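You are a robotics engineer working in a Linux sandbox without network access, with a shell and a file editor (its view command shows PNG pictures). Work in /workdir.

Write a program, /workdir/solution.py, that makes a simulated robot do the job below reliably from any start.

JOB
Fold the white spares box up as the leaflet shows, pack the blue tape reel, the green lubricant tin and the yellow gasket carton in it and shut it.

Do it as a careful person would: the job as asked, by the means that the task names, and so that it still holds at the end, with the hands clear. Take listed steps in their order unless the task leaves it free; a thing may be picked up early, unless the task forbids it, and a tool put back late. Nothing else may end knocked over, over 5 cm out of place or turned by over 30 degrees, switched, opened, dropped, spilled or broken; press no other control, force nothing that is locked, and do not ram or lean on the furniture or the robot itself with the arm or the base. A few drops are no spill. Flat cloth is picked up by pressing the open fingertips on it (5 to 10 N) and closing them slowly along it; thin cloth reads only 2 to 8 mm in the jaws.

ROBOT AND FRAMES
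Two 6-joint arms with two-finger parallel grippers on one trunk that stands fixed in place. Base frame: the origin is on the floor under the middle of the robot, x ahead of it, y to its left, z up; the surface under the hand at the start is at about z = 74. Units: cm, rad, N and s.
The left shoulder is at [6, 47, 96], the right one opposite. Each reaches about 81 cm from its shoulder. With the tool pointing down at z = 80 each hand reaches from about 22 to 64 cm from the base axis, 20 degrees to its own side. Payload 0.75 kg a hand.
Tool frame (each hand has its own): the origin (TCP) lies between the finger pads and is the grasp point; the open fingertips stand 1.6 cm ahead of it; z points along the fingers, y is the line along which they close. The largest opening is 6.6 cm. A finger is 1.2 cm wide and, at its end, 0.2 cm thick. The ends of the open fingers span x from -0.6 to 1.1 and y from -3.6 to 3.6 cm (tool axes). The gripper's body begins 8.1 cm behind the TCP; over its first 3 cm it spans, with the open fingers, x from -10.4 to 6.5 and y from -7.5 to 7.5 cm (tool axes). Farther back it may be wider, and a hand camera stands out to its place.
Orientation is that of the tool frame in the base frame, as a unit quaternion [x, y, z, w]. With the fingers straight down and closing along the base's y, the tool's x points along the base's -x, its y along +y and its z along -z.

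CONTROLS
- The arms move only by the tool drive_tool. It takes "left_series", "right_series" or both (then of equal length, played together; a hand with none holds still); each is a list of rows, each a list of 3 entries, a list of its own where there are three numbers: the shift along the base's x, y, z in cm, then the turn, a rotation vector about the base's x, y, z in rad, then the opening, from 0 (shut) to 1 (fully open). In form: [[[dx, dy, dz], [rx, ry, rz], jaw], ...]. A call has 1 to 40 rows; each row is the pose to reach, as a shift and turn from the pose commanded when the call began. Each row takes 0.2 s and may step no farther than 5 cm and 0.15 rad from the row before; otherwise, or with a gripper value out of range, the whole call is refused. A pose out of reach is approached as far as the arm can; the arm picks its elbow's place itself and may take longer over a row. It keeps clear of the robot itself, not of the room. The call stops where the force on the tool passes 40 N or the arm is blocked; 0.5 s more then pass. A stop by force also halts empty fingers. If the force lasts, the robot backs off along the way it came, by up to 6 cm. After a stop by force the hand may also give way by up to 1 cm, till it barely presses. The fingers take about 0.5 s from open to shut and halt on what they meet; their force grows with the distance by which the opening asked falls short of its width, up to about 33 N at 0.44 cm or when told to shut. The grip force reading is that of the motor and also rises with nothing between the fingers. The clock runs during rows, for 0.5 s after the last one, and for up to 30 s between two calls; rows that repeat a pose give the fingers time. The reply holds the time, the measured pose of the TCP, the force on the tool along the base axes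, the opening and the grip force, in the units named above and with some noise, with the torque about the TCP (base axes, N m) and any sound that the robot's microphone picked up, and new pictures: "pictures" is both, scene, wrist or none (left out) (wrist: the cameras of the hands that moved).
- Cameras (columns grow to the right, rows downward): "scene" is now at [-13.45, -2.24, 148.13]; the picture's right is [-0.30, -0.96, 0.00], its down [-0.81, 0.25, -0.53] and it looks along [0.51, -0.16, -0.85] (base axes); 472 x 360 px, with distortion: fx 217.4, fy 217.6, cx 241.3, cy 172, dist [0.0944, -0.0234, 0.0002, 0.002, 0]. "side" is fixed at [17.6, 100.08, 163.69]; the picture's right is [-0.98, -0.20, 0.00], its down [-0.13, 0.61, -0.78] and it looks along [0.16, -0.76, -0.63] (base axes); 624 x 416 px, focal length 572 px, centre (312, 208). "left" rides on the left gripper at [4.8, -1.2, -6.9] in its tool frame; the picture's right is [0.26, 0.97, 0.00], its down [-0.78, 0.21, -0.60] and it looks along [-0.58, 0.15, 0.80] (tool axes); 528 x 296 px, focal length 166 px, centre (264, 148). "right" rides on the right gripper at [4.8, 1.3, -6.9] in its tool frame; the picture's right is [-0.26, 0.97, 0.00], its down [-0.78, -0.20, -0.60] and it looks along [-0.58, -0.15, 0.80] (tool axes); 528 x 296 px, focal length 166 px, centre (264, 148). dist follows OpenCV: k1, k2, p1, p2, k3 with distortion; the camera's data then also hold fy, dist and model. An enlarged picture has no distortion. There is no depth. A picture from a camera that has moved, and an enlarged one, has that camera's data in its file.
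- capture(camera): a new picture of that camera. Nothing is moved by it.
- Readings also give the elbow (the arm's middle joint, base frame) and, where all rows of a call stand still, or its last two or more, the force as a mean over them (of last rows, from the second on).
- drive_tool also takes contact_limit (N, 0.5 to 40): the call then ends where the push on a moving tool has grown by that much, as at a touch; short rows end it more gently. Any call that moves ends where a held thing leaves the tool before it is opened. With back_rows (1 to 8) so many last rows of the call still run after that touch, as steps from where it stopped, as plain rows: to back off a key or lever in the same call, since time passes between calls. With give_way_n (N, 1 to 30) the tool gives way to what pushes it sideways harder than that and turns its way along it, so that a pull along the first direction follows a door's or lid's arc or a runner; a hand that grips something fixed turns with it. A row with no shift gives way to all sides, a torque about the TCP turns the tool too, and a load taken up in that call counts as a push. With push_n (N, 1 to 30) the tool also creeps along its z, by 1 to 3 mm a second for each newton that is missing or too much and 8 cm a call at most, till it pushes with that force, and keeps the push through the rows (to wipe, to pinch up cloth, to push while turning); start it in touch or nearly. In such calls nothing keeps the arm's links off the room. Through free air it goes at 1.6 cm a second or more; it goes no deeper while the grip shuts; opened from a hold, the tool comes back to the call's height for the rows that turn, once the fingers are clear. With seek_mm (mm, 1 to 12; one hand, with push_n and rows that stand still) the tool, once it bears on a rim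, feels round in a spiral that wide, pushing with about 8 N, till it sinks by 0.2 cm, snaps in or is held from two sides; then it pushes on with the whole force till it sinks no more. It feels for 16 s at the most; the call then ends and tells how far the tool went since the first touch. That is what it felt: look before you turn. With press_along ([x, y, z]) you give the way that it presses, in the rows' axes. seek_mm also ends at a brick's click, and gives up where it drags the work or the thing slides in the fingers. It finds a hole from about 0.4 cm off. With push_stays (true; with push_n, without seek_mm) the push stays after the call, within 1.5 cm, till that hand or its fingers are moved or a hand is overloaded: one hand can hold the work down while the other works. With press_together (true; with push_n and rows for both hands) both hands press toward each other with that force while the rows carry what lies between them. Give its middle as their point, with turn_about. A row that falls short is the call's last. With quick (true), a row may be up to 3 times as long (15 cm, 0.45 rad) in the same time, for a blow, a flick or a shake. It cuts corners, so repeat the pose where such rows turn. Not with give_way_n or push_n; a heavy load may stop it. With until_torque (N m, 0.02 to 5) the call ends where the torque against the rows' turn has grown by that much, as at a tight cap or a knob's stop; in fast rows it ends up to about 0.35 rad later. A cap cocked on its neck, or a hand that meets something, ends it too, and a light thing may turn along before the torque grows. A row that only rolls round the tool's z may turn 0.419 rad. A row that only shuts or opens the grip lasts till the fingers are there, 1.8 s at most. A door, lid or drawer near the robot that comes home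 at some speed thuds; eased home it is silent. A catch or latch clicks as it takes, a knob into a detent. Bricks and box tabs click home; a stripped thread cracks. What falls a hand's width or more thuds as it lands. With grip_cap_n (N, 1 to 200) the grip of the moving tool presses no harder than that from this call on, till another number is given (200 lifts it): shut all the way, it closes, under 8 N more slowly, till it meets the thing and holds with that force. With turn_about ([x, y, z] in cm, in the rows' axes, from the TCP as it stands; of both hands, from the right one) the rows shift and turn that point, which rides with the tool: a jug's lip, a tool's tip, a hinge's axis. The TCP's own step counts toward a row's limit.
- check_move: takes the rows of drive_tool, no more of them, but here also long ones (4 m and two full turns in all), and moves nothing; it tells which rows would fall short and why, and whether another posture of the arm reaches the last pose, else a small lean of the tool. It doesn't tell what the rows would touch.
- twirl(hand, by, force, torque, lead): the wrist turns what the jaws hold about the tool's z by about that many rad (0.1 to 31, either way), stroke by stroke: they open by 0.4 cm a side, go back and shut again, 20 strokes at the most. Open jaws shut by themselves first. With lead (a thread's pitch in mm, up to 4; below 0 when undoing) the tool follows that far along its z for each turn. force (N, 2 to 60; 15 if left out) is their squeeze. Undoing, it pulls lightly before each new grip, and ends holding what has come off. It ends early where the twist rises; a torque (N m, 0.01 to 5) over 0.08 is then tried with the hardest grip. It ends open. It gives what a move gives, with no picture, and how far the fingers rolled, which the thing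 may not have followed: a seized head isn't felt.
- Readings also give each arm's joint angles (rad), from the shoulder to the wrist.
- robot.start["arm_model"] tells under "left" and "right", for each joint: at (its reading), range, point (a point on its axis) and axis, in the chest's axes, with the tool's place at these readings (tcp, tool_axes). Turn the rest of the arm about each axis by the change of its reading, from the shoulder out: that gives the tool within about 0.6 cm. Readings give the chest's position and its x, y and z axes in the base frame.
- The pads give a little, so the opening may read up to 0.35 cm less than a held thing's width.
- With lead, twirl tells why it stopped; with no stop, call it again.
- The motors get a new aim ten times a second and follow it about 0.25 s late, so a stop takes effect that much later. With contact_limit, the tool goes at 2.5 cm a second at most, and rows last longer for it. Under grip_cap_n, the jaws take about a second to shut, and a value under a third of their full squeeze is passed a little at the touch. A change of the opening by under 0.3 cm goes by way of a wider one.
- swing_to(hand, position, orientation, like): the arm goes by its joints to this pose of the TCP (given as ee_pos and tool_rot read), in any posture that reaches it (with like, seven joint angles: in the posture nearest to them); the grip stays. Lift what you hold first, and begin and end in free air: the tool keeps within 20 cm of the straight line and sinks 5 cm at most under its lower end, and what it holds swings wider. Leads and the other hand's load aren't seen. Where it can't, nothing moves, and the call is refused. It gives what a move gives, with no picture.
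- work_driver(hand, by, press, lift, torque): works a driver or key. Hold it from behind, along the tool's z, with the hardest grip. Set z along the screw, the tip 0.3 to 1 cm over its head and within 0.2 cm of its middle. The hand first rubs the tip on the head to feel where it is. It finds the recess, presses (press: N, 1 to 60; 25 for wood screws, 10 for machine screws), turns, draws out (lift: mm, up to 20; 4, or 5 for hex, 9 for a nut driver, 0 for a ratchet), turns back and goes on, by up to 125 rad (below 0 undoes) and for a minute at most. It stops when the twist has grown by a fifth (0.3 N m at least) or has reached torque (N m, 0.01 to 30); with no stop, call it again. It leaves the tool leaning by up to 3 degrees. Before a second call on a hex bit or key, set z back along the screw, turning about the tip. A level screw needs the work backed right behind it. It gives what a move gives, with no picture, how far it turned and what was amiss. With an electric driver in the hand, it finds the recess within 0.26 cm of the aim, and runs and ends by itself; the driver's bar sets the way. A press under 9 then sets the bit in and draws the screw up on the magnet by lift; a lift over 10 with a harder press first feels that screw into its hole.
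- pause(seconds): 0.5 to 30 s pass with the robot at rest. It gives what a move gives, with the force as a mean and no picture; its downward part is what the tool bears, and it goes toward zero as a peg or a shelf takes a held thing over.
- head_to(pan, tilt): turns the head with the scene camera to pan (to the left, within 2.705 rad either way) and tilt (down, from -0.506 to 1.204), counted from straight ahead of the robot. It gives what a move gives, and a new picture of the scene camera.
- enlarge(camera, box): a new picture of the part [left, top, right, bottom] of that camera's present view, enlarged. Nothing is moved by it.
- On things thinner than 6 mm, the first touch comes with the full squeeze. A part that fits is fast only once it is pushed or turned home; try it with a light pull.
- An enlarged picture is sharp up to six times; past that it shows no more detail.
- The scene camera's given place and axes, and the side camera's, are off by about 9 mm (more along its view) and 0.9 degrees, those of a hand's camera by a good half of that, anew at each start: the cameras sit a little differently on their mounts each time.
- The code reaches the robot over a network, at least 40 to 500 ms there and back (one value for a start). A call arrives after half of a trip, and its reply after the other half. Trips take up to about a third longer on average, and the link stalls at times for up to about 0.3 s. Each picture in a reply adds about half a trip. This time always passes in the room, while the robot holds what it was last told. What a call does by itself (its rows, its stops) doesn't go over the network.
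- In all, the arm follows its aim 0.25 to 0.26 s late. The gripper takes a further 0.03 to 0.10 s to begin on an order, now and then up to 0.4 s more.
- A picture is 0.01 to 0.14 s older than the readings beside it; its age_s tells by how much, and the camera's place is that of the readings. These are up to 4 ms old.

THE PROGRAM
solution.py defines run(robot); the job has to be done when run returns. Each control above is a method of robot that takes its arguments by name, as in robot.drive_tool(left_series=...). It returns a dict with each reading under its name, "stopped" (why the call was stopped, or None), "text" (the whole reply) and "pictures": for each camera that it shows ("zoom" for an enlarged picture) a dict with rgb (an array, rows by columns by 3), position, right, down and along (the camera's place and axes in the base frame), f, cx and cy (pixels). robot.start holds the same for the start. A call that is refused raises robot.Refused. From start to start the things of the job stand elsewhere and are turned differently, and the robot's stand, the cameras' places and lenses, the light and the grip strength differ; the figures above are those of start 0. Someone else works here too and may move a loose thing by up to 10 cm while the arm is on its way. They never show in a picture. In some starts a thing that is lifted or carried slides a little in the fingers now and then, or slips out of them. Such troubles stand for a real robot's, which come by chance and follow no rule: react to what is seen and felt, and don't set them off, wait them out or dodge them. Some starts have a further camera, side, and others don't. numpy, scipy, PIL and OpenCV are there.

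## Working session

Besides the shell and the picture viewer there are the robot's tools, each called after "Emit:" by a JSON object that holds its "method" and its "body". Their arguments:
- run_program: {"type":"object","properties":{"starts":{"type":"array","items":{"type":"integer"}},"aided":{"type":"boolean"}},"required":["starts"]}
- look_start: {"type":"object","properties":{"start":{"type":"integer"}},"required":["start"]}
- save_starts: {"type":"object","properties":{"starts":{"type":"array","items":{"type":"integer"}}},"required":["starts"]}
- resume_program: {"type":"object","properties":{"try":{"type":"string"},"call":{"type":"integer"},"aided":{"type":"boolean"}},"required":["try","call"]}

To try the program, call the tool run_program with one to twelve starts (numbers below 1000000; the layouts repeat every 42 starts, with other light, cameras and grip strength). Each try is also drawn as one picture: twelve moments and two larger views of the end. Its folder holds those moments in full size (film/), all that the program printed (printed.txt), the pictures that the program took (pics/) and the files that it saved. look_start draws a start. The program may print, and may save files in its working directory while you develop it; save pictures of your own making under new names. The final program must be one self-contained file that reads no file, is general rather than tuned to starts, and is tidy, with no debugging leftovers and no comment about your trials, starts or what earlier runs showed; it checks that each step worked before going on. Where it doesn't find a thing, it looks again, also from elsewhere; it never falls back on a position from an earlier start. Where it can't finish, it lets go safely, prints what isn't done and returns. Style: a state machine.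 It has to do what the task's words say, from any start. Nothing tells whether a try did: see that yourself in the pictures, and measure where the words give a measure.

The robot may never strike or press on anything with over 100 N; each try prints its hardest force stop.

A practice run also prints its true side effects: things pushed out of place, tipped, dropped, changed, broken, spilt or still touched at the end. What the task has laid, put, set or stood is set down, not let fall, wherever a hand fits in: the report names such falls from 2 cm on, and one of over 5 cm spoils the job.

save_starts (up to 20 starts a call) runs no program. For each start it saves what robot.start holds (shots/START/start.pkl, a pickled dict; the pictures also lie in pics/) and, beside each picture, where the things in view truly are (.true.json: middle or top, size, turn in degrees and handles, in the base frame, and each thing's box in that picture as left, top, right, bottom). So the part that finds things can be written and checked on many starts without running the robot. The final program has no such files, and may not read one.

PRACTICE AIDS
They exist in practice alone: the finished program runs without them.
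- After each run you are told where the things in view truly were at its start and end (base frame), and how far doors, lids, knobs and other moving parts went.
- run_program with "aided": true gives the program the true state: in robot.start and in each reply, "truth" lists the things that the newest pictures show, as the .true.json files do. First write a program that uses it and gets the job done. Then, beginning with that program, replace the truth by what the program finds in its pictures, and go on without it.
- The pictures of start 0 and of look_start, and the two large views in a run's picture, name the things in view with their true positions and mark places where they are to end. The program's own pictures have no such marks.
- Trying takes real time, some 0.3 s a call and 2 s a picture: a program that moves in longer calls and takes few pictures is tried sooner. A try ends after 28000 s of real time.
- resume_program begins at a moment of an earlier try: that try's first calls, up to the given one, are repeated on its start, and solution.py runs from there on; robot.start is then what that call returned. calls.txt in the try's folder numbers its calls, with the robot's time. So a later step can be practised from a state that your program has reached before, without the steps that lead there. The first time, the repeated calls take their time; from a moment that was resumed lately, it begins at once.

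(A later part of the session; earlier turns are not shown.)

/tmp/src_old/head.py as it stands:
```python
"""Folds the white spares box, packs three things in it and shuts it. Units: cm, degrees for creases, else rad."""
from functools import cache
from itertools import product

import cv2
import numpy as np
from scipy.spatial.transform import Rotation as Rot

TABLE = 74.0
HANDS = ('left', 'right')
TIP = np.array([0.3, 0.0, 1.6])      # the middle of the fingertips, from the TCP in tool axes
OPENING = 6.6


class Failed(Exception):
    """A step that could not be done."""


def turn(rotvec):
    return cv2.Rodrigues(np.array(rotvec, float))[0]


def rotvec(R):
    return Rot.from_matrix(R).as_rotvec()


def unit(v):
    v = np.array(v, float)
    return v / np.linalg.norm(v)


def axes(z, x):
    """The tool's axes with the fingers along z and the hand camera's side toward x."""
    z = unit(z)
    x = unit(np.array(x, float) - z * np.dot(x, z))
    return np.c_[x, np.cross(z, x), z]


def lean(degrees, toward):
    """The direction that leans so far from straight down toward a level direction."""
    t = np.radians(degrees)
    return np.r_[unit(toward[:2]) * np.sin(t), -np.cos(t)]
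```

```bash
cd /workdir; cat src/job.py
```

```text
# ---------------------------------------------------------------- the things
CARRY_FORCE = 12.0


class Packer(Folder):
    def look_for(self, thing, near, within):
        """Looks for a thing with the head's camera, and failing that with the hands' from above the table."""
        around = near + within * np.array([U + V, U - V, V - U, -U - V])
        if thing.find(self.cal.scene_view(self.enlarge(around)), self.box, near, within):
            return True
        for arm, place in ((self.right, (32, -8)), (self.left, (32, 12)), (self.right, (44, -20)), (self.left, (48, 18))):
            self.park(self.other(arm))
            q = arm.posture(np.array([*place, TABLE + 22]), axes(lean(12, U), U))
            if q is not None:
                self.travel(arm, q, OPENING)
                if thing.find(arm.view(self.capture(arm)), self.box, near, 60):
                    return True
        return False

    def picks(self, thing, steepest):
        """The best ways to grip a thing: (cost, arm, poses, (heading, slant)); the fingers close across their heading."""
        middle, card = self.box.local(thing.place) + thing.size[2] / 2 * UP, self.box.outline()
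        points, blocks = hand_shape(min(OPENING, thing.size[1] + 2.0))
        headings = np.radians(np.arange(0, 360, 20)) if thing.round else thing.yaw - self.box.yaw + np.array([0, np.pi])
        options = []
        for slant, heading, side, cant in product((0, 12, 24, 34, 44), headings, (1, -1), (0,) if thing.round else (0, 9, -9)):
            toward = turn(UP * heading) @ U
            R = turn(toward * np.radians(cant)) @ axes(lean(slant, toward), side * toward)
            pose = (middle + R[:, 2] * (thing.size[2] / 2 - 0.3 - 0.55 * abs(R[2, 0]) - 1.5 * abs(R[2, 1])) / -R[2, 2], R)
            if slant <= steepest and (slant or side > 0):
                tip, R = self.pose(*pose)
                gap = min(self.gap(tip + points @ R.T, thing).min(), block_gap(card, (tip, R), blocks) + 0.4)
                cost = (slant / 20) ** 2 + abs(cant) / 3 + np.exp((0.8 - gap) / 0.35)
                options += [(cost, arm, [raised(pose, 7), pose], (heading, slant)) for arm in (self.left, self.right)]
        return [pick for arm in (self.left, self.right) for pick in self.rank([o for o in options if o[1] is arm], card, 5, BODY)]

    def move(self, thing, targets, steepest=44):
        """Takes a thing to one of the targets: (cost, place in the base frame, the heading to set it down with or None)."""
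        options, start = [], self.box.local(thing.place)
        for cost, arm, poses, (heading, slant), _ in self.picks(thing, steepest):
            shoulder = arm.points[0]
            near = [t for t in targets if np.linalg.norm((t[1] - shoulder)[:2]) < 58 + 0.4 * slant]
            for more, place, wanted in sorted(near, key=lambda t: t[0])[:8]:
                swing = np.arctan2(*(place - shoulder)[1::-1]) - np.arctan2(*(thing.place - shoulder)[1::-1])
                turns = swing + np.array([0, 0.7, -0.7]) if wanted is None else wanted - self.box.yaw - heading + np.array([0, np.pi])
                for spin in (turns + np.pi) % (2 * np.pi) - np.pi:
                    def carried(part):
                        R = turn(UP * spin * part)
                        return start + part * (self.box.local(place) - start) + R @ (poses[1][0] - start), R @ poses[1][1]

                    way = [raised(carried(0.5), 6), raised(carried(1), 7), carried(1)]
                    options.append((cost + more + 0.3 * abs(spin), arm, poses + way, (place, spin)))
        cost, arm, poses, (place, spin), _ = self.only(self.rank(options, self.box.outline(), 1, BODY), 'move the ' + thing.name)
        yield cost
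        print('   move', thing.name, arm.hand, round(cost, 1), thing.place, '->', place, 'spin', round(spin, 2), (self.box.R @ poses[1][1])[:, 2])  #dev
        self.park(self.other(arm))
        self.travel(arm, arm.posture(*self.pose(*poses[0])), min(OPENING, thing.size[1] + 2.0))
        was, yaw = thing.place, thing.yaw
        if not thing.find(arm.view(self.capture(arm)), self.box, was, 14):
            thing.place = None
            raise Failed(f'the {thing.name} is not where it was')
        self.check(thing)  #dev
        twist = 0.0 if thing.round else (thing.yaw - yaw + np.pi / 2) % np.pi - np.pi / 2
        if np.linalg.norm(thing.place - was) > 2.0 or abs(twist) > 0.25:
            raise Failed(f'the {thing.name} has moved')
        tip, R = self.pose(*poses[1])
        hold = turn(UP * twist) @ (tip - was), turn(UP * twist) @ R
        self.rig.move(arm, (thing.place + hold[0] + 2.4 * UP, hold[1]), step=2)
        self.rig.settle(arm)
        self.rig.move(arm, (thing.place + hold[0], None))
        self.rig.settle(arm, 0.2, 1)
        self.rig.grip(arm, 0, hold=3, grip_cap_n=CARRY_FORCE)
        self.log(arm)  #dev
        if abs(arm.width - thing.size[1] + 0.1) > 0.45:
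            raise Failed(f'the {thing.name} was not gripped')
        self.rig.anchor(arm)
        self.bring(arm, thing, hold, place, spin - twist)

    def bring(self, arm, thing, hold, place, spin):
        """Carries a gripped thing no higher than it must go, sets it down and looks where it lies."""
        def pose(part, height):
            R = turn(UP * spin * part)
            return start + part * (place - start) + R @ hold[0] + height * UP, R @ hold[1]

        start, card = thing.place, self.box.outline()
        parts = np.linspace(0, 1, int(np.linalg.norm(place - start) / 1.5) + 3)
        heights = []
        for at in start + parts[:, None] * (place - start):
            under = card[np.linalg.norm((card - at)[:, :2], axis=1) < thing.radius + 3.5, 2]
            crowded = self.gap(at[None], thing)[0] < thing.radius + 3.5 or self.box.holds(at)
            heights.append(max(under.max(initial=0) - at[2] + 1.2, Clutter.LOW + 0.4 if crowded else 2.0))
        end = 2.3 if self.box.holds(place) else 1.2
        for poses, step in (([pose(0, heights[0])], 1.0), ([pose(*ph) for ph in zip(parts, heights)], 1.6), ([pose(1, end)], 1.0), ([pose(1, 0)], 0.6)):
            self.rig.move(arm, *poses, step=step)
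            if arm.width < thing.size[1] - 0.7:
                thing.place = None
                raise Failed(f'the {thing.name} slipped out of the fingers')
            if poses[-1][0][2] > place[2] + hold[0][2] + 0.1:
                self.rig.settle(arm, 0.15, 2)
            self.log(arm)  #dev
        self.rig.bear(arm, -3 * UP)
        self.rig.grip(arm, min(OPENING, arm.width + 0.9), hold=2)
        self.rig.anchor(arm)
        self.rig.move(arm, (arm.tip - 2.5 * arm.R[:, 2], None), pose(1, 7), step=1.5, push=np.zeros(3))
        thing.place, thing.yaw = place, thing.yaw + spin
        if not thing.find(arm.view(self.capture(arm)), self.box, place, 14):
            thing.place = None
        self.check(thing)  #dev

    def free_places(self, thing):
        """Places on the table with room for a thing and the fingers, and how much room each has to spare."""
        places = map_points(self.box.origin[2])[::6, 20:-20:6][self.clutter.seen[::6, 20:-20:6]]
        hull = cv2.convexHull(self.box.outline()[:, :2].astype(np.float32))
        card = [-cv2.pointPolygonTest(hull, (x, y), True) for x, y, _ in places]
        spare = np.minimum(self.gap(places, thing), card) - thing.radius - 1.8
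        return places[spare > 0], spare[spare > 0]

    def slot(self, thing):
        """The place in the box near a thing's own at which it has most room."""
        best = (-np.inf,)
        for shift in product(np.arange(-1.5, 1.6, 0.25), repeat=2):
            place = np.r_[thing.slot + shift, CARD]
            rim = thing.solid(place, 0)
            gaps = [other.gap(self.box.world(rim)).min() for other in self.things
                    if other.inside and other.place is not None and other is not thing]
            best = max(best, (min(0.6, room_in_box(rim), *gaps) - 0.2 * np.linalg.norm(shift), *place))
        return self.box.world(best[1:])

    def packed(self, thing):
        """Whether it lies in the box, clear of the other things and of the ways of the wings and the tuck flap."""
        if not thing.inside:
            return False
        rim = thing.solid(thing.place, thing.yaw)
        earlier = [other.gap(rim).min() for other in self.things[:self.things.index(thing)]]
        return room_in_box(self.box.local(rim)) > -0.2 and min(earlier, default=0) > -0.35


def room_in_box(points):
    return min(8.1 - np.abs(points[:, 0]).max(), points[:, 1].min() + 4.1, 5.6 - points[:, 1].max())


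# ---------------------------------------------------------------- the job
# Spots (x, y, turn, tilt) at which both arms reach well for each stage, the better ones first.
def spots(xs, ys, turns):
    return [np.array([x, y, yaw, 0.0]) for yaw, y, x in product(turns, ys, xs)]


LENGTHWAYS = spots((35, 33, 31), (5, 8, 2), (-90, -75, -105))
CROSSWAYS = spots((47, 44, 50, 31), (7, 4), (0,))
FRONTWAYS = spots((34, 32), (5, 2, 9), (0, -10))
ROLLING = spots((35, 33), (2, 4, 0), (3, 12))
TIPPING = spots((33, 31), (3, 0, 6), (-30, -42))
TIPPED = spots((24,), (7.5,), (-69, -63, -75)) + spots((27,), (1, 4), (-50,)) + spots((25.5, 22.5), (7.5, 10, 4), (-69, -60))
SHUTTING = spots((35, 37, 33), (2, 4, 0), (-5,))
EARS = ('earFL', 'earFR', 'earBR', 'earBL')
LIFTED = 8


class Job(Packer):
    """The states. Each one judges the box as it was last seen, does one thing and names the state that follows."""
    seatings = 0

    def price(self, steps, spot=None):
        """What the dearest of the steps would cost with the box at this spot."""
        was, worst = self.box, 0.0
        self.box = was if spot is None else was.at(*spot)
        try:
            base = self.card_cost(self.box)
            for step in steps:
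                worst = max(worst, next(step())) if base + worst < TOO_DEAR else worst
            return base + worst
        except Failed:
            return np.inf
        finally:
            self.box = was

    def work(self, choices, spots, fair=5.0):
        """Does the first step of one of the choices if that can be done well here; else takes the box to a better spot."""
        astray = min(np.sum(((spot - self.box.spot) / [3, 3, 9, 10]) ** 2) for spot in spots)
        best = (TOO_DEAR, None, None)
        for spot, steps in product([None] * int(astray < fair) + spots, choices):
            cost = self.price(steps, spot) + (astray if spot is None else 0.0)
            print('      price', spot, round(cost, 1))  #dev
            if cost < best[0] - 1.0 and (spot is None or np.abs((spot - self.box.spot) / [1, 1, 3, 10]).max() > 1):
                best = (cost, spot, steps)
            if best[0] < fair:
                break
        _, spot, steps = best
        if steps is None:
            raise Failed('there is no spot at which the hands reach')
        self.do(steps[0]() if spot is None else self.carry(spot) if any(self.wall_grasps()) else self.drag(spot))

    def do(self, step):
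        self.stale = True
        for _ in step:
            pass

    def flat_spots(self):
        yaw = self.box.spot[2]
        return [np.r_[spot[:2], yaw, 0] for spot in (LENGTHWAYS[:9] if abs(yaw + 90) < 45 else CROSSWAYS)]

    def route(self):
        """Points of the table that the card will sweep over."""
        def first_clear(spots, angles):
            box = Box(self.box.origin, 0, angles)
            return max(spots, key=lambda spot: min(2.5, self.clutter.gap(box.at(*spot).outline()).min()))

        sides = dict.fromkeys(('sideL', 'sideR') + EARS, 90)
        tray = dict(sides, front=90, top=90, inner=90)
        stages = [(self.flat_spots(), {}), (LENGTHWAYS, {}), (FRONTWAYS, sides), (ROLLING, dict(sides, front=20, top=40)), (TIPPING, tray),
                  (TIPPED, dict(tray, back=45)), (SHUTTING, dict(tray, back=45))]
        points, was = [], self.box.spot
        for spots, angles in stages:
            spot = first_clear(spots, angles)
            points += [Box(self.box.origin, 0, angles).at(*at).outline() for at in np.linspace(was, spot, 9)[2 * (not points):]]
            was = spot
        return cKDTree(np.vstack(points)[:, :2])

    def survey(self):
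        self.calibrate()
        middle = np.array([44, 0, TABLE])
        view = self.cal.scene_view(self.enlarge(middle + np.array(list(product((-22, 30), (-44, 52), (0,)))), 0))
        for thing in self.things:
            if not thing.find(view, self.box, middle, 42) and not self.look_for(thing, middle, 32):
                raise Failed(f'the {thing.name} is not to be seen')
            self.check(thing)  #dev
        self.clutter = Clutter(view, self.box, self.things)
        self.zone = self.route()
        return 'clear'

    def in_the_way(self, thing):
        return self.zone.query(thing.solid(thing.place, thing.yaw)[:, :2])[0].min() < 2.8

    def found(self, thing):
        if thing.place is None and not self.look_for(thing, np.array([42, -8, TABLE]), 36):
            raise Failed(f'the {thing.name} is not to be seen')
        return thing

    def clear(self):
        todo = [thing for thing in self.things if self.in_the_way(self.found(thing))]
        if not todo:
            return 'sides'
        thing = min(todo, key=lambda thing: np.linalg.norm(thing.place - self.right.points[0]))
        places, spare = self.free_places(thing)
        reach = np.linalg.norm((places - self.right.points[0])[:, :2], axis=1)
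        costs = (0.05 * np.linalg.norm(places - thing.place, axis=1) + np.maximum(reach - 54, 0) ** 2 / 25 + 2 * np.exp(-spare / 0.7)
                 + np.maximum(28 - reach, 0) / 2)
        aside = self.zone.query(places[:, :2])[0] - thing.radius - 3.6
        best = places[np.argmin(costs + 100 * (aside < 0))]
        costs = np.where(aside < 0, 9 + 0.15 * np.linalg.norm(places - best, axis=1) + np.exp(-spare), costs)
        self.do(self.move(thing, [(cost, place, None) for cost, place in zip(costs, places) if cost < TOO_DEAR]))
        return 'clear'

    def flap_steps(self, flap, fold, offsets=(0, 2, -2)):
        return [partial(self.lift, flap, offsets)] * int(self.box.angles[flap.name] < LIFTED) + [partial(fold, flap)]

    def sides(self):
        todo = [flap for flap in SIDES if self.box.angles[flap.name] < 84]
        if not todo:
            return 'ears'
        todo.sort(key=lambda flap: (self.box.angles[flap.name] < LIFTED, -(self.box.R @ flap.out)[0]))
        self.work([self.flap_steps(flap, self.fold_side) for flap in todo], LENGTHWAYS if any(self.wall_grasps()) else self.flat_spots())
        return 'sides'

    def ears(self):
        todo = [name for name in EARS if self.box.angles[name] < 68]
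        if not todo:
            return 'crease'
        self.work([[partial(self.fold_ear, todo[0])]], spots((37,), (5, 2, 8), (-90,)) + LENGTHWAYS)
        return 'ears'

    def crease(self):
        angles = self.box.angles
        if angles['top'] + angles['inner'] > 23 and angles['front'] > 8:
            return 'front'
        started = angles['front'] + angles['top'] + angles['inner'] >= LIFTED
        self.work([[partial(self.lift, FRONT)] * (not started) + [self.crease_front]], FRONTWAYS)
        return 'crease'

    def rolled(self):
        """Whether the front wall stands, as it does only with its inner panel down; once its tabs have clicked the tray is fast."""
        if self.box.angles['front'] < 75 and not self.fixed:
            self.rig.clicks = 0
            return False
        tray = {**dict.fromkeys(('sideL', 'sideR', 'earFL', 'earFR'), 90), **ROLLED}
        self.box.bend(tray)
        self.fixed = tray if self.rig.clicks else {}
        return True

    def front(self):
        if not self.rolled():
            self.seatings = 0
            self.work([[self.roll]], ROLLING, 13)
        elif not self.fixed and self.seatings < 2:
            self.seatings += 1
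            self.do(self.seat())
        else:
            return 'back'
        return 'front'

    def back(self):
        if not self.rolled():
            return 'front'
        if self.box.angles['back'] > 33:
            self.box.bend({'earBL': 89, 'earBR': 89})
            return 'wings'
        self.work([[self.raise_back]], TIPPING)
        return 'back'

    def wings(self):
        todo = [flap for flap in WINGS if self.box.angles[flap.name] < 86]
        if not todo:
            return 'tuck'
        self.work([self.flap_steps(todo[0], self.fold_wing, (0,))], [spot + [0, 0, 0, self.box.angles['back']] for spot in TIPPED], 9)
        return 'wings'

    def tuck(self):
        if self.box.angles['tilt'] > 5:
            self.do(self.carry(SHUTTING[0]))
        elif self.box.angles['flap'] < 42:
            self.work([[self.fold_tuck]], SHUTTING)
        else:
            return 'pack'
        return 'tuck'

    def pack(self):
        if np.abs((SHUTTING[0] - self.box.spot) / [3, 3, 10, 5]).max() > 1:
            self.do(self.carry(SHUTTING[0]))
            for thing in self.things:
                thing.place = None if thing.inside else thing.place
            return 'pack'
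        thing = next((thing for thing in self.things if not self.packed(self.found(thing))), None)
        if thing is None:
            return 'close'
        step = self.move(thing, [(0.0, self.slot(thing), self.box.yaw)], 24)
        try:
            next(step)
        except Failed:
            places, spare = self.free_places(thing)
            costs = 0.3 * np.linalg.norm(places[:, :2] - [36, -16], axis=1) + 2 * np.exp(-spare / 0.7)
            step = self.move(thing, [(cost, place, None) for cost, place in zip(costs, places)])
        self.do(step)
        return 'pack'

    def close(self):
        over = self.box.angles['back'] + self.box.angles['lid']
        if self.box.angles['back'] > 82 and over > 175:
            return 'done'
        if over > 150:
            self.do(self.press(folded(self.box.angles, 'lid', 0, 19, -0.1), 14, 'press the lid down', [SHUT]))
        else:
            self.work([[self.shut]], SHUTTING)
        return 'close'

    def withdraw(self):
        """Lets go of whatever the hands hold or press on and draws them back."""
        for arm in (self.left, self.right):
            self.rig.anchor(arm)
            if arm.tip[2] < TABLE + 16:
                self.rig.follow(arm, [arm.goal], width=min(OPENING, arm.width + 1.5), push=np.zeros(3), hold=2)
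                self.leave(arm)


# state: (what it stands for, how many turns it may take)
STATES = {'survey': ('find the blank and the things', 3), 'clear': ('clear the work place', 14), 'sides': ('fold the sides up', 28),
          'ears': ('fold the ears in', 18), 'crease': ('crease the front wall', 18), 'front': ('roll the front wall home', 18),
          'back': ('fold the back wall up', 9), 'wings': ('fold the wings in', 32),
          'tuck': ('fold the tuck flap in', 8), 'pack': ('pack the things', 20),
          'close': ('shut the lid', 9)}


def run(robot):
    job, state = begin(robot)  #dev
    job, state = Job(robot), 'survey'  #final
    turns = Counter()
    while state != 'done' and turns[state] < STATES[state][1]:
        turns[state] += 1
        try:
            if job.stale:
                job.look()
            job.turn(state)  #dev
            state = getattr(job, state)()
        except (Failed, robot.Refused) as trouble:
            print(f'Could not {STATES[state][0]}: {trouble}')
            with suppress(Failed, robot.Refused):
                job.withdraw()
    with suppress(Failed, robot.Refused):
        job.park()
    left = [] if state == 'done' else [what for what, _ in list(STATES.values())[list(STATES).index(state):]]
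    job.finish(state, turns)  #dev
    print('Not done: ' + '; '.join(left) if left else 'The box is folded, packed and shut.')
```

```bash
cd /workdir; cat src/head.py src/arm.py
```

```text
"""Folds the white spares box, packs three things in it and shuts it. Units: cm, degrees for creases, else rad."""
import re
from collections import Counter
from contextlib import suppress
from copy import copy
from functools import cache, partial
from itertools import product

import cv2
import numpy as np
from scipy.spatial import cKDTree
from scipy.spatial.transform import Rotation as Rot

TABLE = 74.0
HANDS = ('left', 'right')
TIP = np.array([0.3, 0.0, 1.6])      # the middle of the fingertips, from the TCP in tool axes
OPENING = 6.6
U, V, UP = np.eye(3)


class Failed(Exception):
    """A step that could not be done."""


def turn(rotvec):
    return cv2.Rodrigues(np.array(rotvec, float))[0]


def rotvec(R):
    return Rot.from_matrix(R).as_rotvec()


def unit(v):
    v = np.array(v, float)
    return v / np.linalg.norm(v)


def axes(z, x):
    """The tool's axes with the fingers along z and the hand camera's side toward x."""
    z = unit(z)
    x = unit(np.array(x, float) - z * np.dot(x, z))
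    return np.c_[x, np.cross(z, x), z]


def lean(degrees, toward):
    """The direction that leans so far from straight down toward a level direction."""
    t = np.radians(degrees)
    return np.r_[unit(toward[:2]) * np.sin(t), -np.cos(t)]


# ---------------------------------------------------------------- arms
JOINTS = [0, 1, 3, 4, 5, 6]
STIFFNESS = np.array([43, 265, 227, 10.4, 37, 10.4]) * 100      # of the joints, N cm / rad
FRICTION = np.array([4, 10, 6, 3, 2.4, 5.5]) / 1000             # how far a moving joint trails its command, rad
WEIGHT, WEIGHT_BACK = 9.3, 20.6                                 # the hand sags under this load, so far behind its tips


class Arm:
    """One arm: its kinematics, what was last commanded, and how its readings differ from the truth."""

    def __init__(self, start, hand):
        model = start['arm_model'][hand]
        chest, origin = np.array(start['chest axes']).T, np.array(start['chest position'])
        self.hand = hand
        self.home = np.array(model['at'])[JOINTS]
        self.limits = np.array(model['range'])[JOINTS] + [0.04, -0.04]
        self.points = np.array(model['point'])[JOINTS] @ chest.T + origin
        self.axes = np.array([unit(chest @ a) for a in np.array(model['axis'])[JOINTS]])
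        self.R0 = Rot.from_matrix(chest @ np.array(model['tool_axes']).T).as_matrix()
        self.p0 = chest @ model['tcp'] + origin + self.R0 @ TIP
        self.offsets = np.zeros(6)      # true joint angles less their readings
        self.mount = np.zeros(6)        # true hand camera less its given place, in tool axes
        self.read(start)
        self.jaw = min(1.0, self.width / OPENING)
        self.restart()

    def read(self, reply):
        self.q = np.array(reply[self.hand + '_joint angles'])[JOINTS] + self.offsets
        self.width = reply[self.hand + '_gripper_width']
        self.force = np.array(reply.get(self.hand + '_mean force', reply[self.hand + '_wrist_force']))
        self.tip, self.R = self.forward(self.q)[:2]

    def restart(self):
        """Begins anew from the measured pose, in which the hand is taken to bear on nothing."""
        self.goal = self.q.copy()
        self.trail = np.zeros(6)
        self.push, self.pushing = np.zeros(3), 0
        self.sent = self.command(self.q)

    def torques(self, q, force, at):
        return self.jacobian(q).T @ np.r_[force, np.cross(self.forward(q)[1] @ at, force)]

    def command(self, q, width=0.0, pushing=True):
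        """The joint angles to command, so that the hand is at the true posture q and the finger `pushing` pushes."""
        load = self.torques(q, self.push * pushing, [0, self.pushing * width / 2, 0]) + self.torques(q, [0, 0, WEIGHT], [0, 0, -WEIGHT_BACK])
        return q - self.offsets + self.trail * FRICTION + load / STIFFNESS

    def advance(self, q):
        self.trail = np.clip(self.trail + (q - self.goal) / 0.002, -1, 1)
        self.goal = q.copy()

    def forward(self, q):
        """Fingertip place, tool axes, and the joints' places and axes."""
        R, t, points, dirs = np.eye(3), np.zeros(3), [], []
        for point, axis, angle in zip(self.points, self.axes, q - self.home):
            points.append(R @ point + t)
            dirs.append(R @ axis)
            step = turn(axis * angle)
            t, R = t + R @ (point - step @ point), R @ step
        return R @ self.p0 + t, R @ self.R0, np.array(points), np.array(dirs)

    def jacobian(self, q):
        tip, _, points, dirs = self.forward(q)
        return np.r_[np.cross(dirs, tip - points).T, dirs.T]

    def solve(self, tip, R, seed):
        """Joint angles near the seed for this pose, or None."""
        q = np.array(seed, float)
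        for _ in range(50):
            p, S, points, dirs = self.forward(q)
            error = np.r_[tip - p, 20 * rotvec(R @ S.T)]
            if np.linalg.norm(error) < 0.02:
                return q
            J = np.r_[np.cross(dirs, p - points).T, 20 * dirs.T]
            step = np.linalg.solve(J.T @ J + 0.5 * np.eye(6), J.T @ error)
            q = np.clip(q + step * min(1, 0.4 / np.abs(step).max()), *self.limits.T)
        return None

    def strain(self, tip, R, seed):
        """Joint angles for a place at the edge of the reach, with the tool leaning a little from R, or None."""
        q = np.array(seed, float)
        low, high = self.limits.T.copy()
        low[2] = max(low[2], min(0.3, q[2]))
        for _ in range(60):
            p, S = self.forward(q)[:2]
            error, J = np.r_[tip - p, 2 * rotvec(R @ S.T)], self.jacobian(q) * np.repeat([1, 2], 3)[:, None]
            way = J.T @ error
            J[:, ((q <= low) & (way < 0)) | ((q >= high) & (way > 0))] = 0
            q = np.clip(q + np.linalg.solve(J.T @ J + 4 * np.eye(6), J.T @ error), low, high)
        return q if np.linalg.norm(error[:3]) < 0.2 and np.linalg.norm(error[3:]) < 0.5 else None

    def posture(self, tip, R):
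        """Joint angles for this pose with the elbow up and the forearm rolled least, or None."""
        wrist = tip - R[:, 2] * np.linalg.norm(self.p0 - self.points[4]) - self.points[1]
        if np.linalg.norm(wrist) > 60.0:
            return None
        was = self.points[4] - self.points[1]
        seed = np.array([0, 0.6, 1.3, 0, 1.0, 0])
        seed[0] = self.home[0] + self.axes[0, 2] * (np.arctan2(wrist[1], wrist[0]) - np.arctan2(was[1], was[0]))
        S, dirs = self.forward(seed)[1::2]
        x = S.T @ R[:, 0]
        seed[5] = np.clip(np.arctan2(x[1], x[0]) * np.sign(dirs[5] @ S[:, 2]), -2.9, 2.9)
        return self.solve(tip, R, seed)

    def finger(self, side):
        """The tip of the finger on the tool's +y (1) or -y (-1) side."""
        return self.tip + side * self.width / 2 * self.R[:, 1]

    def view(self, pic, q=None, slack=(0.12, 0.005), offsets=None):
        """The hand camera's picture, placed where the camera truly is."""
        q = self.q if q is None else q
        tip, R = self.forward(q)[:2]
        read_tip, read_R = self.forward(q - self.offsets)[:2]
        view = View(pic, slack, tip)
        mount = turn(self.mount[3:])
        view.R = R @ mount @ read_R.T @ view.R
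        view.eye = tip + R @ (self.mount[:3] + mount @ read_R.T @ (view.eye - read_tip))
        return view


class Rig:
    """Both arms. Moves are given as true joint angles."""

    def __init__(self, robot):
        self.robot = robot
        self.arms = {hand: Arm(robot.start, hand) for hand in HANDS}
        self.reply, self.clicks = robot.start, 0

    def take(self, reply):
        self.reply = reply
        self.clicks += sum(line.count('click') for line in reply.get('text', '').splitlines() if line.startswith('heard'))
        for arm in self.arms.values():
            arm.read(reply)
        return reply

    def play(self, series, **options):
        """Plays {arm: [(joint angles to command, jaw), ...]}; returns why it was stopped, or None."""
        count = max(len(rows) for rows in series.values())
        series = {arm: (rows + rows[-1:] * count)[:count] for arm, rows in series.items()}
        for _ in range(count // 40 + 6):
            for arm, rows in series.items():
                tip0, R0 = arm.forward(arm.sent)[:2]
                out = []
                for q, jaw in rows[:40]:
                    tip, R = arm.forward(q)[:2]
                    shift = tip - tip0 - (R - R0) @ TIP
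                    out.append([shift.tolist(), rotvec(R @ R0.T).tolist(), float(np.clip(jaw, 0, 1))])
                options[arm.hand + '_series'] = out
                arm.sent, arm.jaw = q.copy(), jaw
            stopped = self.take(self.robot.drive_tool(**options))['stopped']
            slipped = re.search(r'row (\d+).*left the tool', stopped or '')
            if stopped and not slipped:
                break
            for arm, rows in series.items():
                series[arm] = rows[max(int(slipped[1]), 1) - 1 if slipped else 40:]
                if slipped or 'approached as far' in self.reply['text']:
                    arm.sent = arm.command(arm.q, arm.width, pushing=not slipped)
                    series[arm][:0] = [(q, jaw) for first, jaw in series[arm][:1] for q in np.linspace(arm.sent, first, 5)[1:-1]]
            if not any(series.values()):
                return None
        for arm in self.arms.values():
            if arm in series or 'force' in stopped:
                arm.restart()
        return stopped

    def rows(self, arm, path, widths, pushes, step, hold=0):
        """Rows (joint angles to command, jaw) through true postures, none much longer than `step`."""
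        def split(q0, q1, size):
            (p0, R0), (p1, R1) = arm.forward(q0)[:2], arm.forward(q1)[:2]
            n = int(np.ceil(max(np.linalg.norm(p1 - p0) / size, np.linalg.norm(rotvec(R1 @ R0.T)) / min(0.11, 0.06 * size),
                                np.abs(q1 - q0).max() / min(0.1, 0.06 * size), 1)))
            return [q0 + (q1 - q0) * i / n for i in range(1, n + 1)]

        rows = [(arm.sent, arm.jaw)]
        for waypoint, width, arm.push in zip(path, np.broadcast_to(widths, len(path)), np.broadcast_to(pushes, (len(path), 3))):
            commands, was = [rows[-1][0]], rows[-1][1] * OPENING
            for q in split(arm.goal, waypoint, step):
                arm.advance(q)
                commands += split(commands[-1], arm.command(q, width or arm.width), step + 0.5)
            stages = max(1, int(abs(width - was) / 0.5))      # the jaw is quicker than the arm, so it follows in stages
            shares = np.floor(np.linspace(0, stages, len(commands))[1:]) / stages
            rows += [(c, (was + share * (width - was)) / OPENING) for c, share in zip(commands[1:], shares)]
        return rows[1:] + rows[-1:] * hold

    def line(self, arm, poses, seed=None):
        """True joint angles along straight lines through these (tip, R); R may be None to keep it."""
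        q = arm.goal if seed is None else seed
        out = []
        for tip, R in poses:
            p0, R0 = arm.forward(q)[:2]
            R = R0 if R is None else R
            spin = rotvec(R @ R0.T)
            n = int(np.ceil(max(np.linalg.norm(tip - p0) / 2.0, np.linalg.norm(spin) / 0.1, 1)))
            for i in range(1, n + 1):
                goal = (p0 + (tip - p0) * i / n, turn(spin * i / n) @ R0, q)
                q = arm.solve(*goal)
                q = arm.strain(*goal) if q is None else q
                if q is None:
                    raise Failed(f'the {arm.hand} hand cannot reach {np.round(tip, 1)}')
                out.append(q)
        return out

    def follow(self, arm, path, step=1.0, width=None, push=None, hold=0, **options):
        """Goes through true joint angles; the opening to ask and the push are one for all or one for each."""
        rows = self.rows(arm, path, arm.jaw * OPENING if width is None else width, arm.push if push is None else push, step, hold)
        return self.play({arm: rows}, **options)

    def move(self, arm, *poses, **options):
        return self.follow(arm, self.line(arm, poses), **options)

    def shift(self, arm, by, **options):
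        return self.move(arm, (arm.forward(arm.goal)[0] + by, None), **options)

    def anchor(self, arm):
        """Takes the measured posture for the goal of the command that stands."""
        arm.goal = arm.q.copy()
        arm.sent = arm.command(arm.q, arm.width)

    def settle(self, arm, within=0.12, tries=3):
        """Leads the command on till the fingertips are at their goal."""
        goal = arm.goal
        tip, R = arm.forward(goal)[:2]
        for _ in range(tries):
            if max(np.linalg.norm(tip - arm.tip), 8 * np.linalg.norm(rotvec(R @ arm.R.T))) < within:
                return True
            self.anchor(arm)
            self.follow(arm, [goal])
        return False

    def grip(self, arm, width, hold=1, **options):
        return self.follow(arm, [arm.goal], width=width, hold=hold, **options)

    def bear(self, arm, force, finger=0, **options):
        """Lets the fingertips, or the one on this side, push with this force where they are."""
        arm.trail = np.clip(arm.trail + arm.torques(arm.goal, force - arm.push, np.zeros(3)) / STIFFNESS / FRICTION, -1, 1)
        arm.push, arm.pushing = np.array(force, float), finger
        return self.follow(arm, [arm.goal], **options)
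```

```bash
cd /workdir; cat src/vision.py
```

```text
# ---------------------------------------------------------------- the card model
# Box frame: origin on the table under the middle of the base, u to the right, v toward the lid, w up.
CARD = 0.28


def mirror(points):
    return [(-u, v) for u, v in points][::-1]


def both(points):
    return points + mirror(points)


_SIDE = [(9.15, -5.57), (13.52, -5.57), (13.52, 5.57), (9.15, 5.57)]
_EAR_B = [(9.42, 5.57), (13.37, 5.57), (13.37, 8.55), (12.32, 10.56), (9.42, 10.56)]
_EAR_F = [(9.42, -5.57), (9.42, -11.09), (12.32, -11.09), (13.37, -9.1), (13.37, -5.57)]
_WING = [(8.7, 10.8), (9.3, 10.9), (10.0, 11.3), (11.0, 12.45), (12.25, 14.6), (12.25, 18.92), (8.7, 20.27)]
# name: (parent, a point of the crease, its axis, outline)
PANELS = {
    'base': (None, (0, 0), (1, 0), both([(9.15, -5.91), (9.15, 5.91)])),
    'sideR': ('base', (9.15, 0), (0, -1), _SIDE),
    'sideL': ('base', (-9.15, 0), (0, 1), mirror(_SIDE)),
    'earBR': ('sideR', (11, 5.57), (1, 0), _EAR_B),
    'earBL': ('sideL', (-11, 5.57), (1, 0), mirror(_EAR_B)),
    'earFR': ('sideR', (11, -5.57), (-1, 0), _EAR_F),
    'earFL': ('sideL', (-11, -5.57), (-1, 0), mirror(_EAR_F)),
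    'front': ('base', (0, -5.91), (-1, 0), both([(9.3, -10.22), (9.3, -5.91)])),
    'top': ('front', (0, -10.22), (-1, 0), both([(8.9, -10.88), (8.9, -10.22)])),
    'inner': ('top', (0, -10.88), (-1, 0), both([(8.7, -14.92), (8.9, -10.88)])),
    'back': ('base', (0, 5.91), (1, 0), both([(9.15, 5.91), (9.15, 10.22)])),
    'lid': ('back', (0, 10.22), (1, 0), both([(8.8, 10.22), (8.8, 21.0)])),
    'wingR': ('lid', (8.7, 15), (0, -1), _WING),
    'wingL': ('lid', (-8.7, 15), (0, 1), mirror(_WING)),
    'flap': ('lid', (0, 21.0), (1, 0), both([(8.2, 21.0), (7.1, 24.45)])),
}
NAMES = list(PANELS)
HINGES = NAMES[1:]


def lineage(name):
    return [] if name == 'base' else lineage(PANELS[name][0]) + [name]


def panel_frames(angles):
    """For each panel the turn and shift that carry its flat points to the folded box; 'tilt' tips it over its back crease."""
    R, pivot = turn([-np.radians(angles.get('tilt', 0.0)), 0, 0]), np.array([*PANELS['back'][1], CARD / 2])
    frames = {'base': (R, pivot - R @ pivot)}
    for name in HINGES:
        parent, point, axis, _ = PANELS[name]
        R0, t0 = frames[parent]
        pivot = np.array([*point, CARD / 2])
        R = turn(np.array([*axis, 0.0]) * np.radians(angles.get(name, 0.0)))
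        frames[name] = (R0 @ R, t0 + R0 @ (pivot - R @ pivot))
    return frames


def folded(angles, name, u, v, w=CARD / 2):
    R, t = panel_frames(angles)[name]
    return R @ np.array([u, v, w]) + t


def _half_planes(name):
    poly = cv2.convexHull(np.array(PANELS[name][3], np.float32))[:, 0].astype(float)
    d = np.roll(poly, -1, 0) - poly
    normal = np.c_[d[:, 1], -d[:, 0]] / np.linalg.norm(d, axis=1)[:, None]
    return np.resize(np.c_[normal, -np.sum(normal * poly, 1)], (7, 3)).T


HALF_PLANES = np.array([_half_planes(name) for name in NAMES])
MOVED_BY = np.array([[h in lineage(name) for h in HINGES] for name in NAMES])


def _outline_samples(spacing=0.5):
    """Points round each panel: (panel, u, v, direction along the edge, whether it is a cut edge and no crease)."""
    rows = []
    for k, name in enumerate(NAMES):
        poly = np.array(PANELS[name][3], float)
        for a, b in zip(poly, np.roll(poly, -1, 0)):
            length = np.linalg.norm(b - a)
            n = int(length / spacing)
            for s in (np.arange(n) + 0.5) / max(n, 1):
                p, d = a + s * (b - a), (b - a) / length
                if name == 'inner' and p[1] < -14.9 and 3.1 < abs(p[0]) < 6.9:
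                    if not 3.7 < abs(p[0]) < 6.3:
                        continue
                    p = p - [0, 0.33]
                beyond = np.r_[p + 0.06 * np.array([d[1], -d[0]]), 1]
                rows.append([k, *p, *d, not np.all(beyond @ HALF_PLANES < 0, 1).any()])
    return np.array(rows)


SAMPLES = _outline_samples()


def ray_hits(turns, shifts, eye, points):
    """Per point and panel, where the ray from the eye meets it (1 is at the point); inf where it misses."""
    e, d = (eye - shifts)[:, None] @ turns, (points - eye) @ turns
    s = (CARD / 2 - e[..., 2]) / np.where(np.abs(d[..., 2]) < 1e-9, 1e-9, d[..., 2])
    hit = e + s[..., None] * d
    hit[..., 2] = 1
    return np.where(np.all(hit @ HALF_PLANES < 0.05, 2) & (s > 0), s, np.inf).T


# ---------------------------------------------------------------- cameras
class View:
    """A picture with its camera. A fit may move the camera about `pivot`, as far as `slack` (cm, rad) allows."""

    def __init__(self, pic, slack=(1e-3, 1e-5), pivot=None):
        self.rgb = np.asarray(pic['rgb'])
        self.R = Rot.from_matrix(np.c_[pic['right'], pic['down'], pic['along']]).as_matrix()
        self.eye = np.array(pic['position'], float)
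        self.f = np.array([pic['f'], pic.get('fy', pic['f'])])
        self.c = np.array([pic['cx'], pic['cy']]) - 0.5
        self.dist = pic.get('dist')
        self.slack, self.wood_edge = slack, -np.inf
        self.pivot = self.eye.copy() if pivot is None else np.array(pivot, float)
        self.twist = np.zeros(6)
        log = np.log(self.rgb.astype(np.float32) + 6)
        self.light = cv2.GaussianBlur((log[..., 1] + log[..., 2]) / 2, (0, 0), 0.7)
        self.brown = cv2.GaussianBlur(log[..., 0] - log[..., 2], (0, 0), 1.0)
        self.white = np.percentile(self.light[::2, ::2], 97)
        self.tint = np.median(self.brown[self.light > self.white - 0.35])
        robot = (self.light < self.white - np.where(self.brown < self.tint + 0.2, 1.0, 1.9)).astype(np.uint8)
        robot = cv2.morphologyEx(robot, cv2.MORPH_OPEN, np.ones((7, 7), np.uint8))
        self.hidden = cv2.dilate(robot, np.ones((5, 5), np.uint8)).astype(np.float32)

    def hues(self):
        """How much redder than green and greener than blue each pixel is, beyond the picture's own cast."""
        log = cv2.GaussianBlur(np.log(self.rgb.astype(np.float32) + 6), (0, 0), 0.6)
        red, yellow = log[..., 0] - log[..., 1], log[..., 1] - log[..., 2]
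        pale = (np.abs(red - 0.02) < 0.12) & (np.abs(yellow - 0.07) < 0.15) & (self.rgb.min(2) > 90) & (self.rgb.max(2) < 250)
        return (red - np.median(red[pale]), yellow - np.median(yellow[pale])) if pale.sum() > 300 else (red - 0.02, yellow - 0.07)

    def pose(self):
        R = turn(self.twist[3:])
        return R @ self.R, self.pivot + self.twist[:3] + R @ (self.eye - self.pivot)

    def project(self, points):
        R, eye = self.pose()
        d = (np.asarray(points, float) - eye) @ R
        z = np.maximum(d[..., 2], 1e-3)
        x, y = d[..., 0] / z, d[..., 1] / z
        if self.dist is not None:
            k1, k2, p1, p2, k3 = self.dist
            r = np.minimum(x * x + y * y, 3.0)
            g = 1 + r * (k1 + r * (k2 + r * k3))
            x, y = x * g + 2 * p1 * x * y + p2 * (r + 2 * x * x), y * g + p1 * (r + 2 * y * y) + 2 * p2 * x * y
        return np.stack([x, y], -1) * self.f + self.c

    def on_table(self, points):
        """Where the table is behind these points."""
        eye = self.pose()[1]
        return eye + (points - eye) * ((TABLE - eye[2]) / (points[..., 2:] - eye[2]))

    def over_wood(self, points):
        return self.on_table(points)[..., 1] > self.wood_edge

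    def sample(self, image, px):
        if px.size == 0:
            return np.zeros(px.shape[:-1])
        px = px.astype(np.float32)
        return cv2.remap(image, px[..., 0], px[..., 1], cv2.INTER_LINEAR, borderMode=cv2.BORDER_REPLICATE)

    def inside(self, px, margin=2):
        h, w = self.rgb.shape[:2]
        return (px[..., 0] > margin) & (px[..., 0] < w - 1 - margin) & (px[..., 1] > margin) & (px[..., 1] < h - 1 - margin)


class Box:
    """Where the box is (R, origin) and how far each crease is folded (degrees)."""

    def __init__(self, origin, yaw, angles=None):
        self.origin = np.array(origin, float)
        self.R = turn([0, 0, yaw])
        self.angles = dict.fromkeys(HINGES + ['tilt'], 0.0)
        self.angles.update(angles or {})

    def copy(self):
        other = Box(self.origin, 0, self.angles)
        other.R = self.R.copy()
        return other

    def at(self, x, y, yaw, tilt=0.0):
        """The same box somewhere else (turn and tilt in degrees)."""
        return Box([x, y, self.origin[2]], np.radians(yaw), {**self.angles, 'tilt': tilt})

    @property
    def spot(self):
        return np.r_[self.origin[:2], np.degrees(self.yaw), self.angles['tilt']]

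    @property
    def yaw(self):
        return np.arctan2(self.R[1, 0], self.R[0, 0])

    def world(self, p):
        return np.asarray(p, float) @ self.R.T + self.origin

    def local(self, p):
        return (np.asarray(p, float) - self.origin) @ self.R

    def bend(self, angles):
        """Sets creases; a box that is tipped onto its lid stays on it."""
        self.angles.update(angles)
        if self.angles['tilt']:
            self.angles['tilt'] = self.angles['back'] or 0.1
        return self

    def moved_by(self, hinge):
        """For each panel, how it turns with this crease (1, 0 or -1)."""
        return MOVED_BY[:, HINGES.index(hinge)] - 1.0 * (hinge == 'back' and self.angles['tilt'] != 0)

    def holds(self, place):
        """Whether this place lies over the base."""
        return bool(np.all(np.abs(self.local(place)[:2]) < [9.0, 5.8]))

    def outline(self, **angles):
        """Points along all edges and creases, in the base frame."""
        frames = panel_frames({**self.angles, **angles})
        points = SAMPLES[::2]
        R, t = (np.array([frames[n][i] for n in NAMES])[points[:, 0].astype(int)] for i in (0, 1))
        return self.world(np.einsum('nij,nj->ni', R, np.c_[points[:, 1:3], np.full(len(points), CARD / 2)]) + t)


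ON_WOOD, TO_DARK, ON_CARD = range(3)       # what lies beyond an edge
ALL_PANELS = np.ones(len(NAMES), bool)


def visible_edges(box, view, panels=ALL_PANELS):
    """The outline points of these panels that the view shows: panel, place, pixel, pixel normal and kind of edge."""
    frames = panel_frames(box.angles)
    turns, shifts = (np.array([frames[name][i] for name in NAMES]) for i in (0, 1))
    camera, eye = view.pose()
    eye = box.local(eye)
    samples = SAMPLES[panels[SAMPLES[:, 0].astype(int)]]
    k = samples[:, 0].astype(int)
    face = turns[k, :, 2]
    mid = np.einsum('nij,nj->ni', turns[k, :, :2], samples[:, 1:3]) + CARD / 2 * face + shifts[k]
    along = np.einsum('nij,nj->ni', turns[k, :, :2], samples[:, 3:5])
    span = np.linalg.norm(eye - mid, axis=1)
    ray = (eye - mid) / span[:, None]
    facing = np.sum(face * ray, 1)
    cut = (samples[:, 5] > 0) & (np.sum(np.cross(along, face) * ray, 1) > 0.35)
    face = face * np.sign(facing)[:, None]
    out = np.cross(along, ray) * np.sign(facing)[:, None]
    out /= np.linalg.norm(out, axis=1)[:, None] + 1e-9
    hits = ray_hits(turns, shifts, eye, np.vstack([mid + by * out for by in (-0.1, 0.15, 0.45)])).reshape(3, len(k), -1)
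    hits[0, np.arange(len(k)), k] = np.inf
    before, beyond = (hits[0].min(1) - 1) * span, (hits[1:].min((0, 2)) - 1) * span
    seen = (before > -0.12) & (beyond > 1.2) & ((np.abs(facing) > 0.15) | cut)
    table = np.isinf(beyond)
    wood = table & view.over_wood(box.world(mid))
    kind = np.where(wood, ON_WOOD, np.where(table | cut, TO_DARK, ON_CARD))
    own_side = seen & ((np.abs(facing) > 0.15) | np.isfinite(before))
    far_side = seen & cut & ~table      # a cut edge is a dark strip, so it has a second border against card
    rows = np.r_[np.flatnonzero(own_side), np.flatnonzero(far_side)]
    sides = np.repeat([1, -1], [own_side.sum(), far_side.sum()])[:, None]
    point = mid[rows] + sides * face[rows] * CARD / 2
    world = box.world(point)
    px = view.project(world)
    normal, tangent = (view.project(box.world(point + 0.05 * way[rows])) - px for way in (out, along))
    tangent /= np.linalg.norm(tangent, axis=1)[:, None] + 1e-9
    normal -= tangent * np.sum(normal * tangent, 1)[:, None]
    normal *= sides / (np.linalg.norm(normal, axis=1)[:, None] + 1e-9)
    clear = view.inside(px) & ((world - view.pose()[1]) @ camera[:, 2] > 2) & (view.sample(view.hidden, px[None])[0] < 0.5)
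    return k[rows][clear], world[clear], px[clear], normal[clear], kind[rows][clear]


def edge_scores(view, px, normal, kind, far):
    """How much each of the steps, so far either way along the normal, looks like the card's edge (0 to 1), and where it is."""
    steps = np.arange(-far, far + 1)
    line = px[:, None] + np.arange(-far - 4, far + 5)[None, :, None] * normal[:, None]
    light, brown = view.sample(view.light, line), view.sample(view.brown, line)

    def at(a, d):
        return a[:, 4 + d:4 + d + len(steps)]

    def ramp(a, low, high):
        return np.clip((a - low) / (high - low), 0, 1)

    drop = at(light, -1) - at(light, 1)
    browner = np.maximum(at(brown, 3), at(brown, 4)) - at(brown, -3)
    kind = kind[:, None]
    strength = np.choose(kind, [np.maximum(drop, at(brown, 1) - at(brown, -1)), drop, np.abs(drop)])
    pale = at(brown, -3) < view.tint + 0.25
    score = np.choose(kind, [ramp(browner, 0.08, 0.23) * ramp(strength, 0, 0.25), 0.8 * ramp(strength, 0.04, 0.25) * pale,
                             0.5 * ramp(strength, 0.02, 0.12) * pale * (np.abs(browner) < 0.25)])
    left, right = np.roll(strength, 1, 1), np.roll(strength, -1, 1)
    peak = (strength >= left) & (strength > right)
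    peak[:, [0, -1]] = False
    shift = np.clip(0.5 * (left - right) / np.minimum(left + right - 2 * strength, -1e-6), -0.5, 0.5)
    return score * peak * view.inside(line[:, 4:-4]), steps + shift


def fit(box, views, pose_slack=(1e-3, 1e-3, 1e-3, 1e-5, 1e-5, 1e-5), angle_slack=None, reach=1.5, rounds=14, panels=ALL_PANELS):
    """Moves the box, its creases and the cameras till the model's edges lie on those in the pictures.

    Returns the share of the edge points that found an edge, their number, and the covariance of the unknowns."""
    free = list(angle_slack or {})
    nb = 6 + len(free)
    sigma = np.concatenate([pose_slack, np.radians([angle_slack[h] for h in free])]
                           + [np.repeat(v.slack, 3) if len(v.slack) == 2 else v.slack for v in views])
    x = np.concatenate([np.zeros(nb)] + [v.twist for v in views])
    for step in range(rounds):
        width = max(reach * 0.68 ** step, 0.03)
        H, g = np.diag(1 / sigma ** 2), -x / sigma ** 2
        frames = panel_frames(box.angles)
        found = total = 0
        for i, view in enumerate(views):
            k, world, px, normal, kind = visible_edges(box, view, panels)
            if len(k) == 0:
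                continue
            grad = np.stack([np.sum((view.project(world + 0.01 * e) - px) * normal, 1) for e in np.eye(3)], 1) / 0.01
            spread = np.maximum(width * np.linalg.norm(grad, axis=1), 0.7)
            far = int(min(3 * spread.max(), 70)) + 2
            score, offset = edge_scores(view, px, normal, kind, far)
            like = score * np.exp(-0.5 * (offset / spread[:, None]) ** 2)
            mass = like.sum(1)
            residual = (like * offset).sum(1) / (mass + 1e-9)
            weight = mass / (mass + 0.15) / (spread ** 2 + 0.5) * 0.4
            J = np.zeros((len(k), len(x)))
            J[:, :3], J[:, 3:6] = grad, np.cross(world - box.origin, grad)
            for j, h in enumerate(free):
                R, t = frames[h]
                pivot, axis = box.world(R @ [*PANELS[h][1], CARD / 2] + t), box.R @ R @ [*PANELS[h][2], 0]
                J[:, 6 + j] = np.cross(world - pivot, grad) @ axis * box.moved_by(h)[k]
            c = nb + 6 * i
            J[:, c:c + 3], J[:, c + 3:c + 6] = -grad, -np.cross(world - view.pivot - view.twist[:3], grad)
            H += J.T @ (J * weight[:, None])
            g += J.T @ (weight * residual)
            found += np.sum(mass > 0.2)
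            total += len(k)
        d = np.linalg.solve(H, g)
        x += d
        box.origin = box.origin + d[:3]
        box.R = turn(d[3:6]) @ box.R
        for j, h in enumerate(free):
            box.bend({h: box.angles[h] + np.degrees(d[6 + j])})
        for i, view in enumerate(views):
            view.twist = x[nb + 6 * i:nb + 6 * i + 6].copy()
    return found / max(total, 1), found, np.linalg.inv(H)
```

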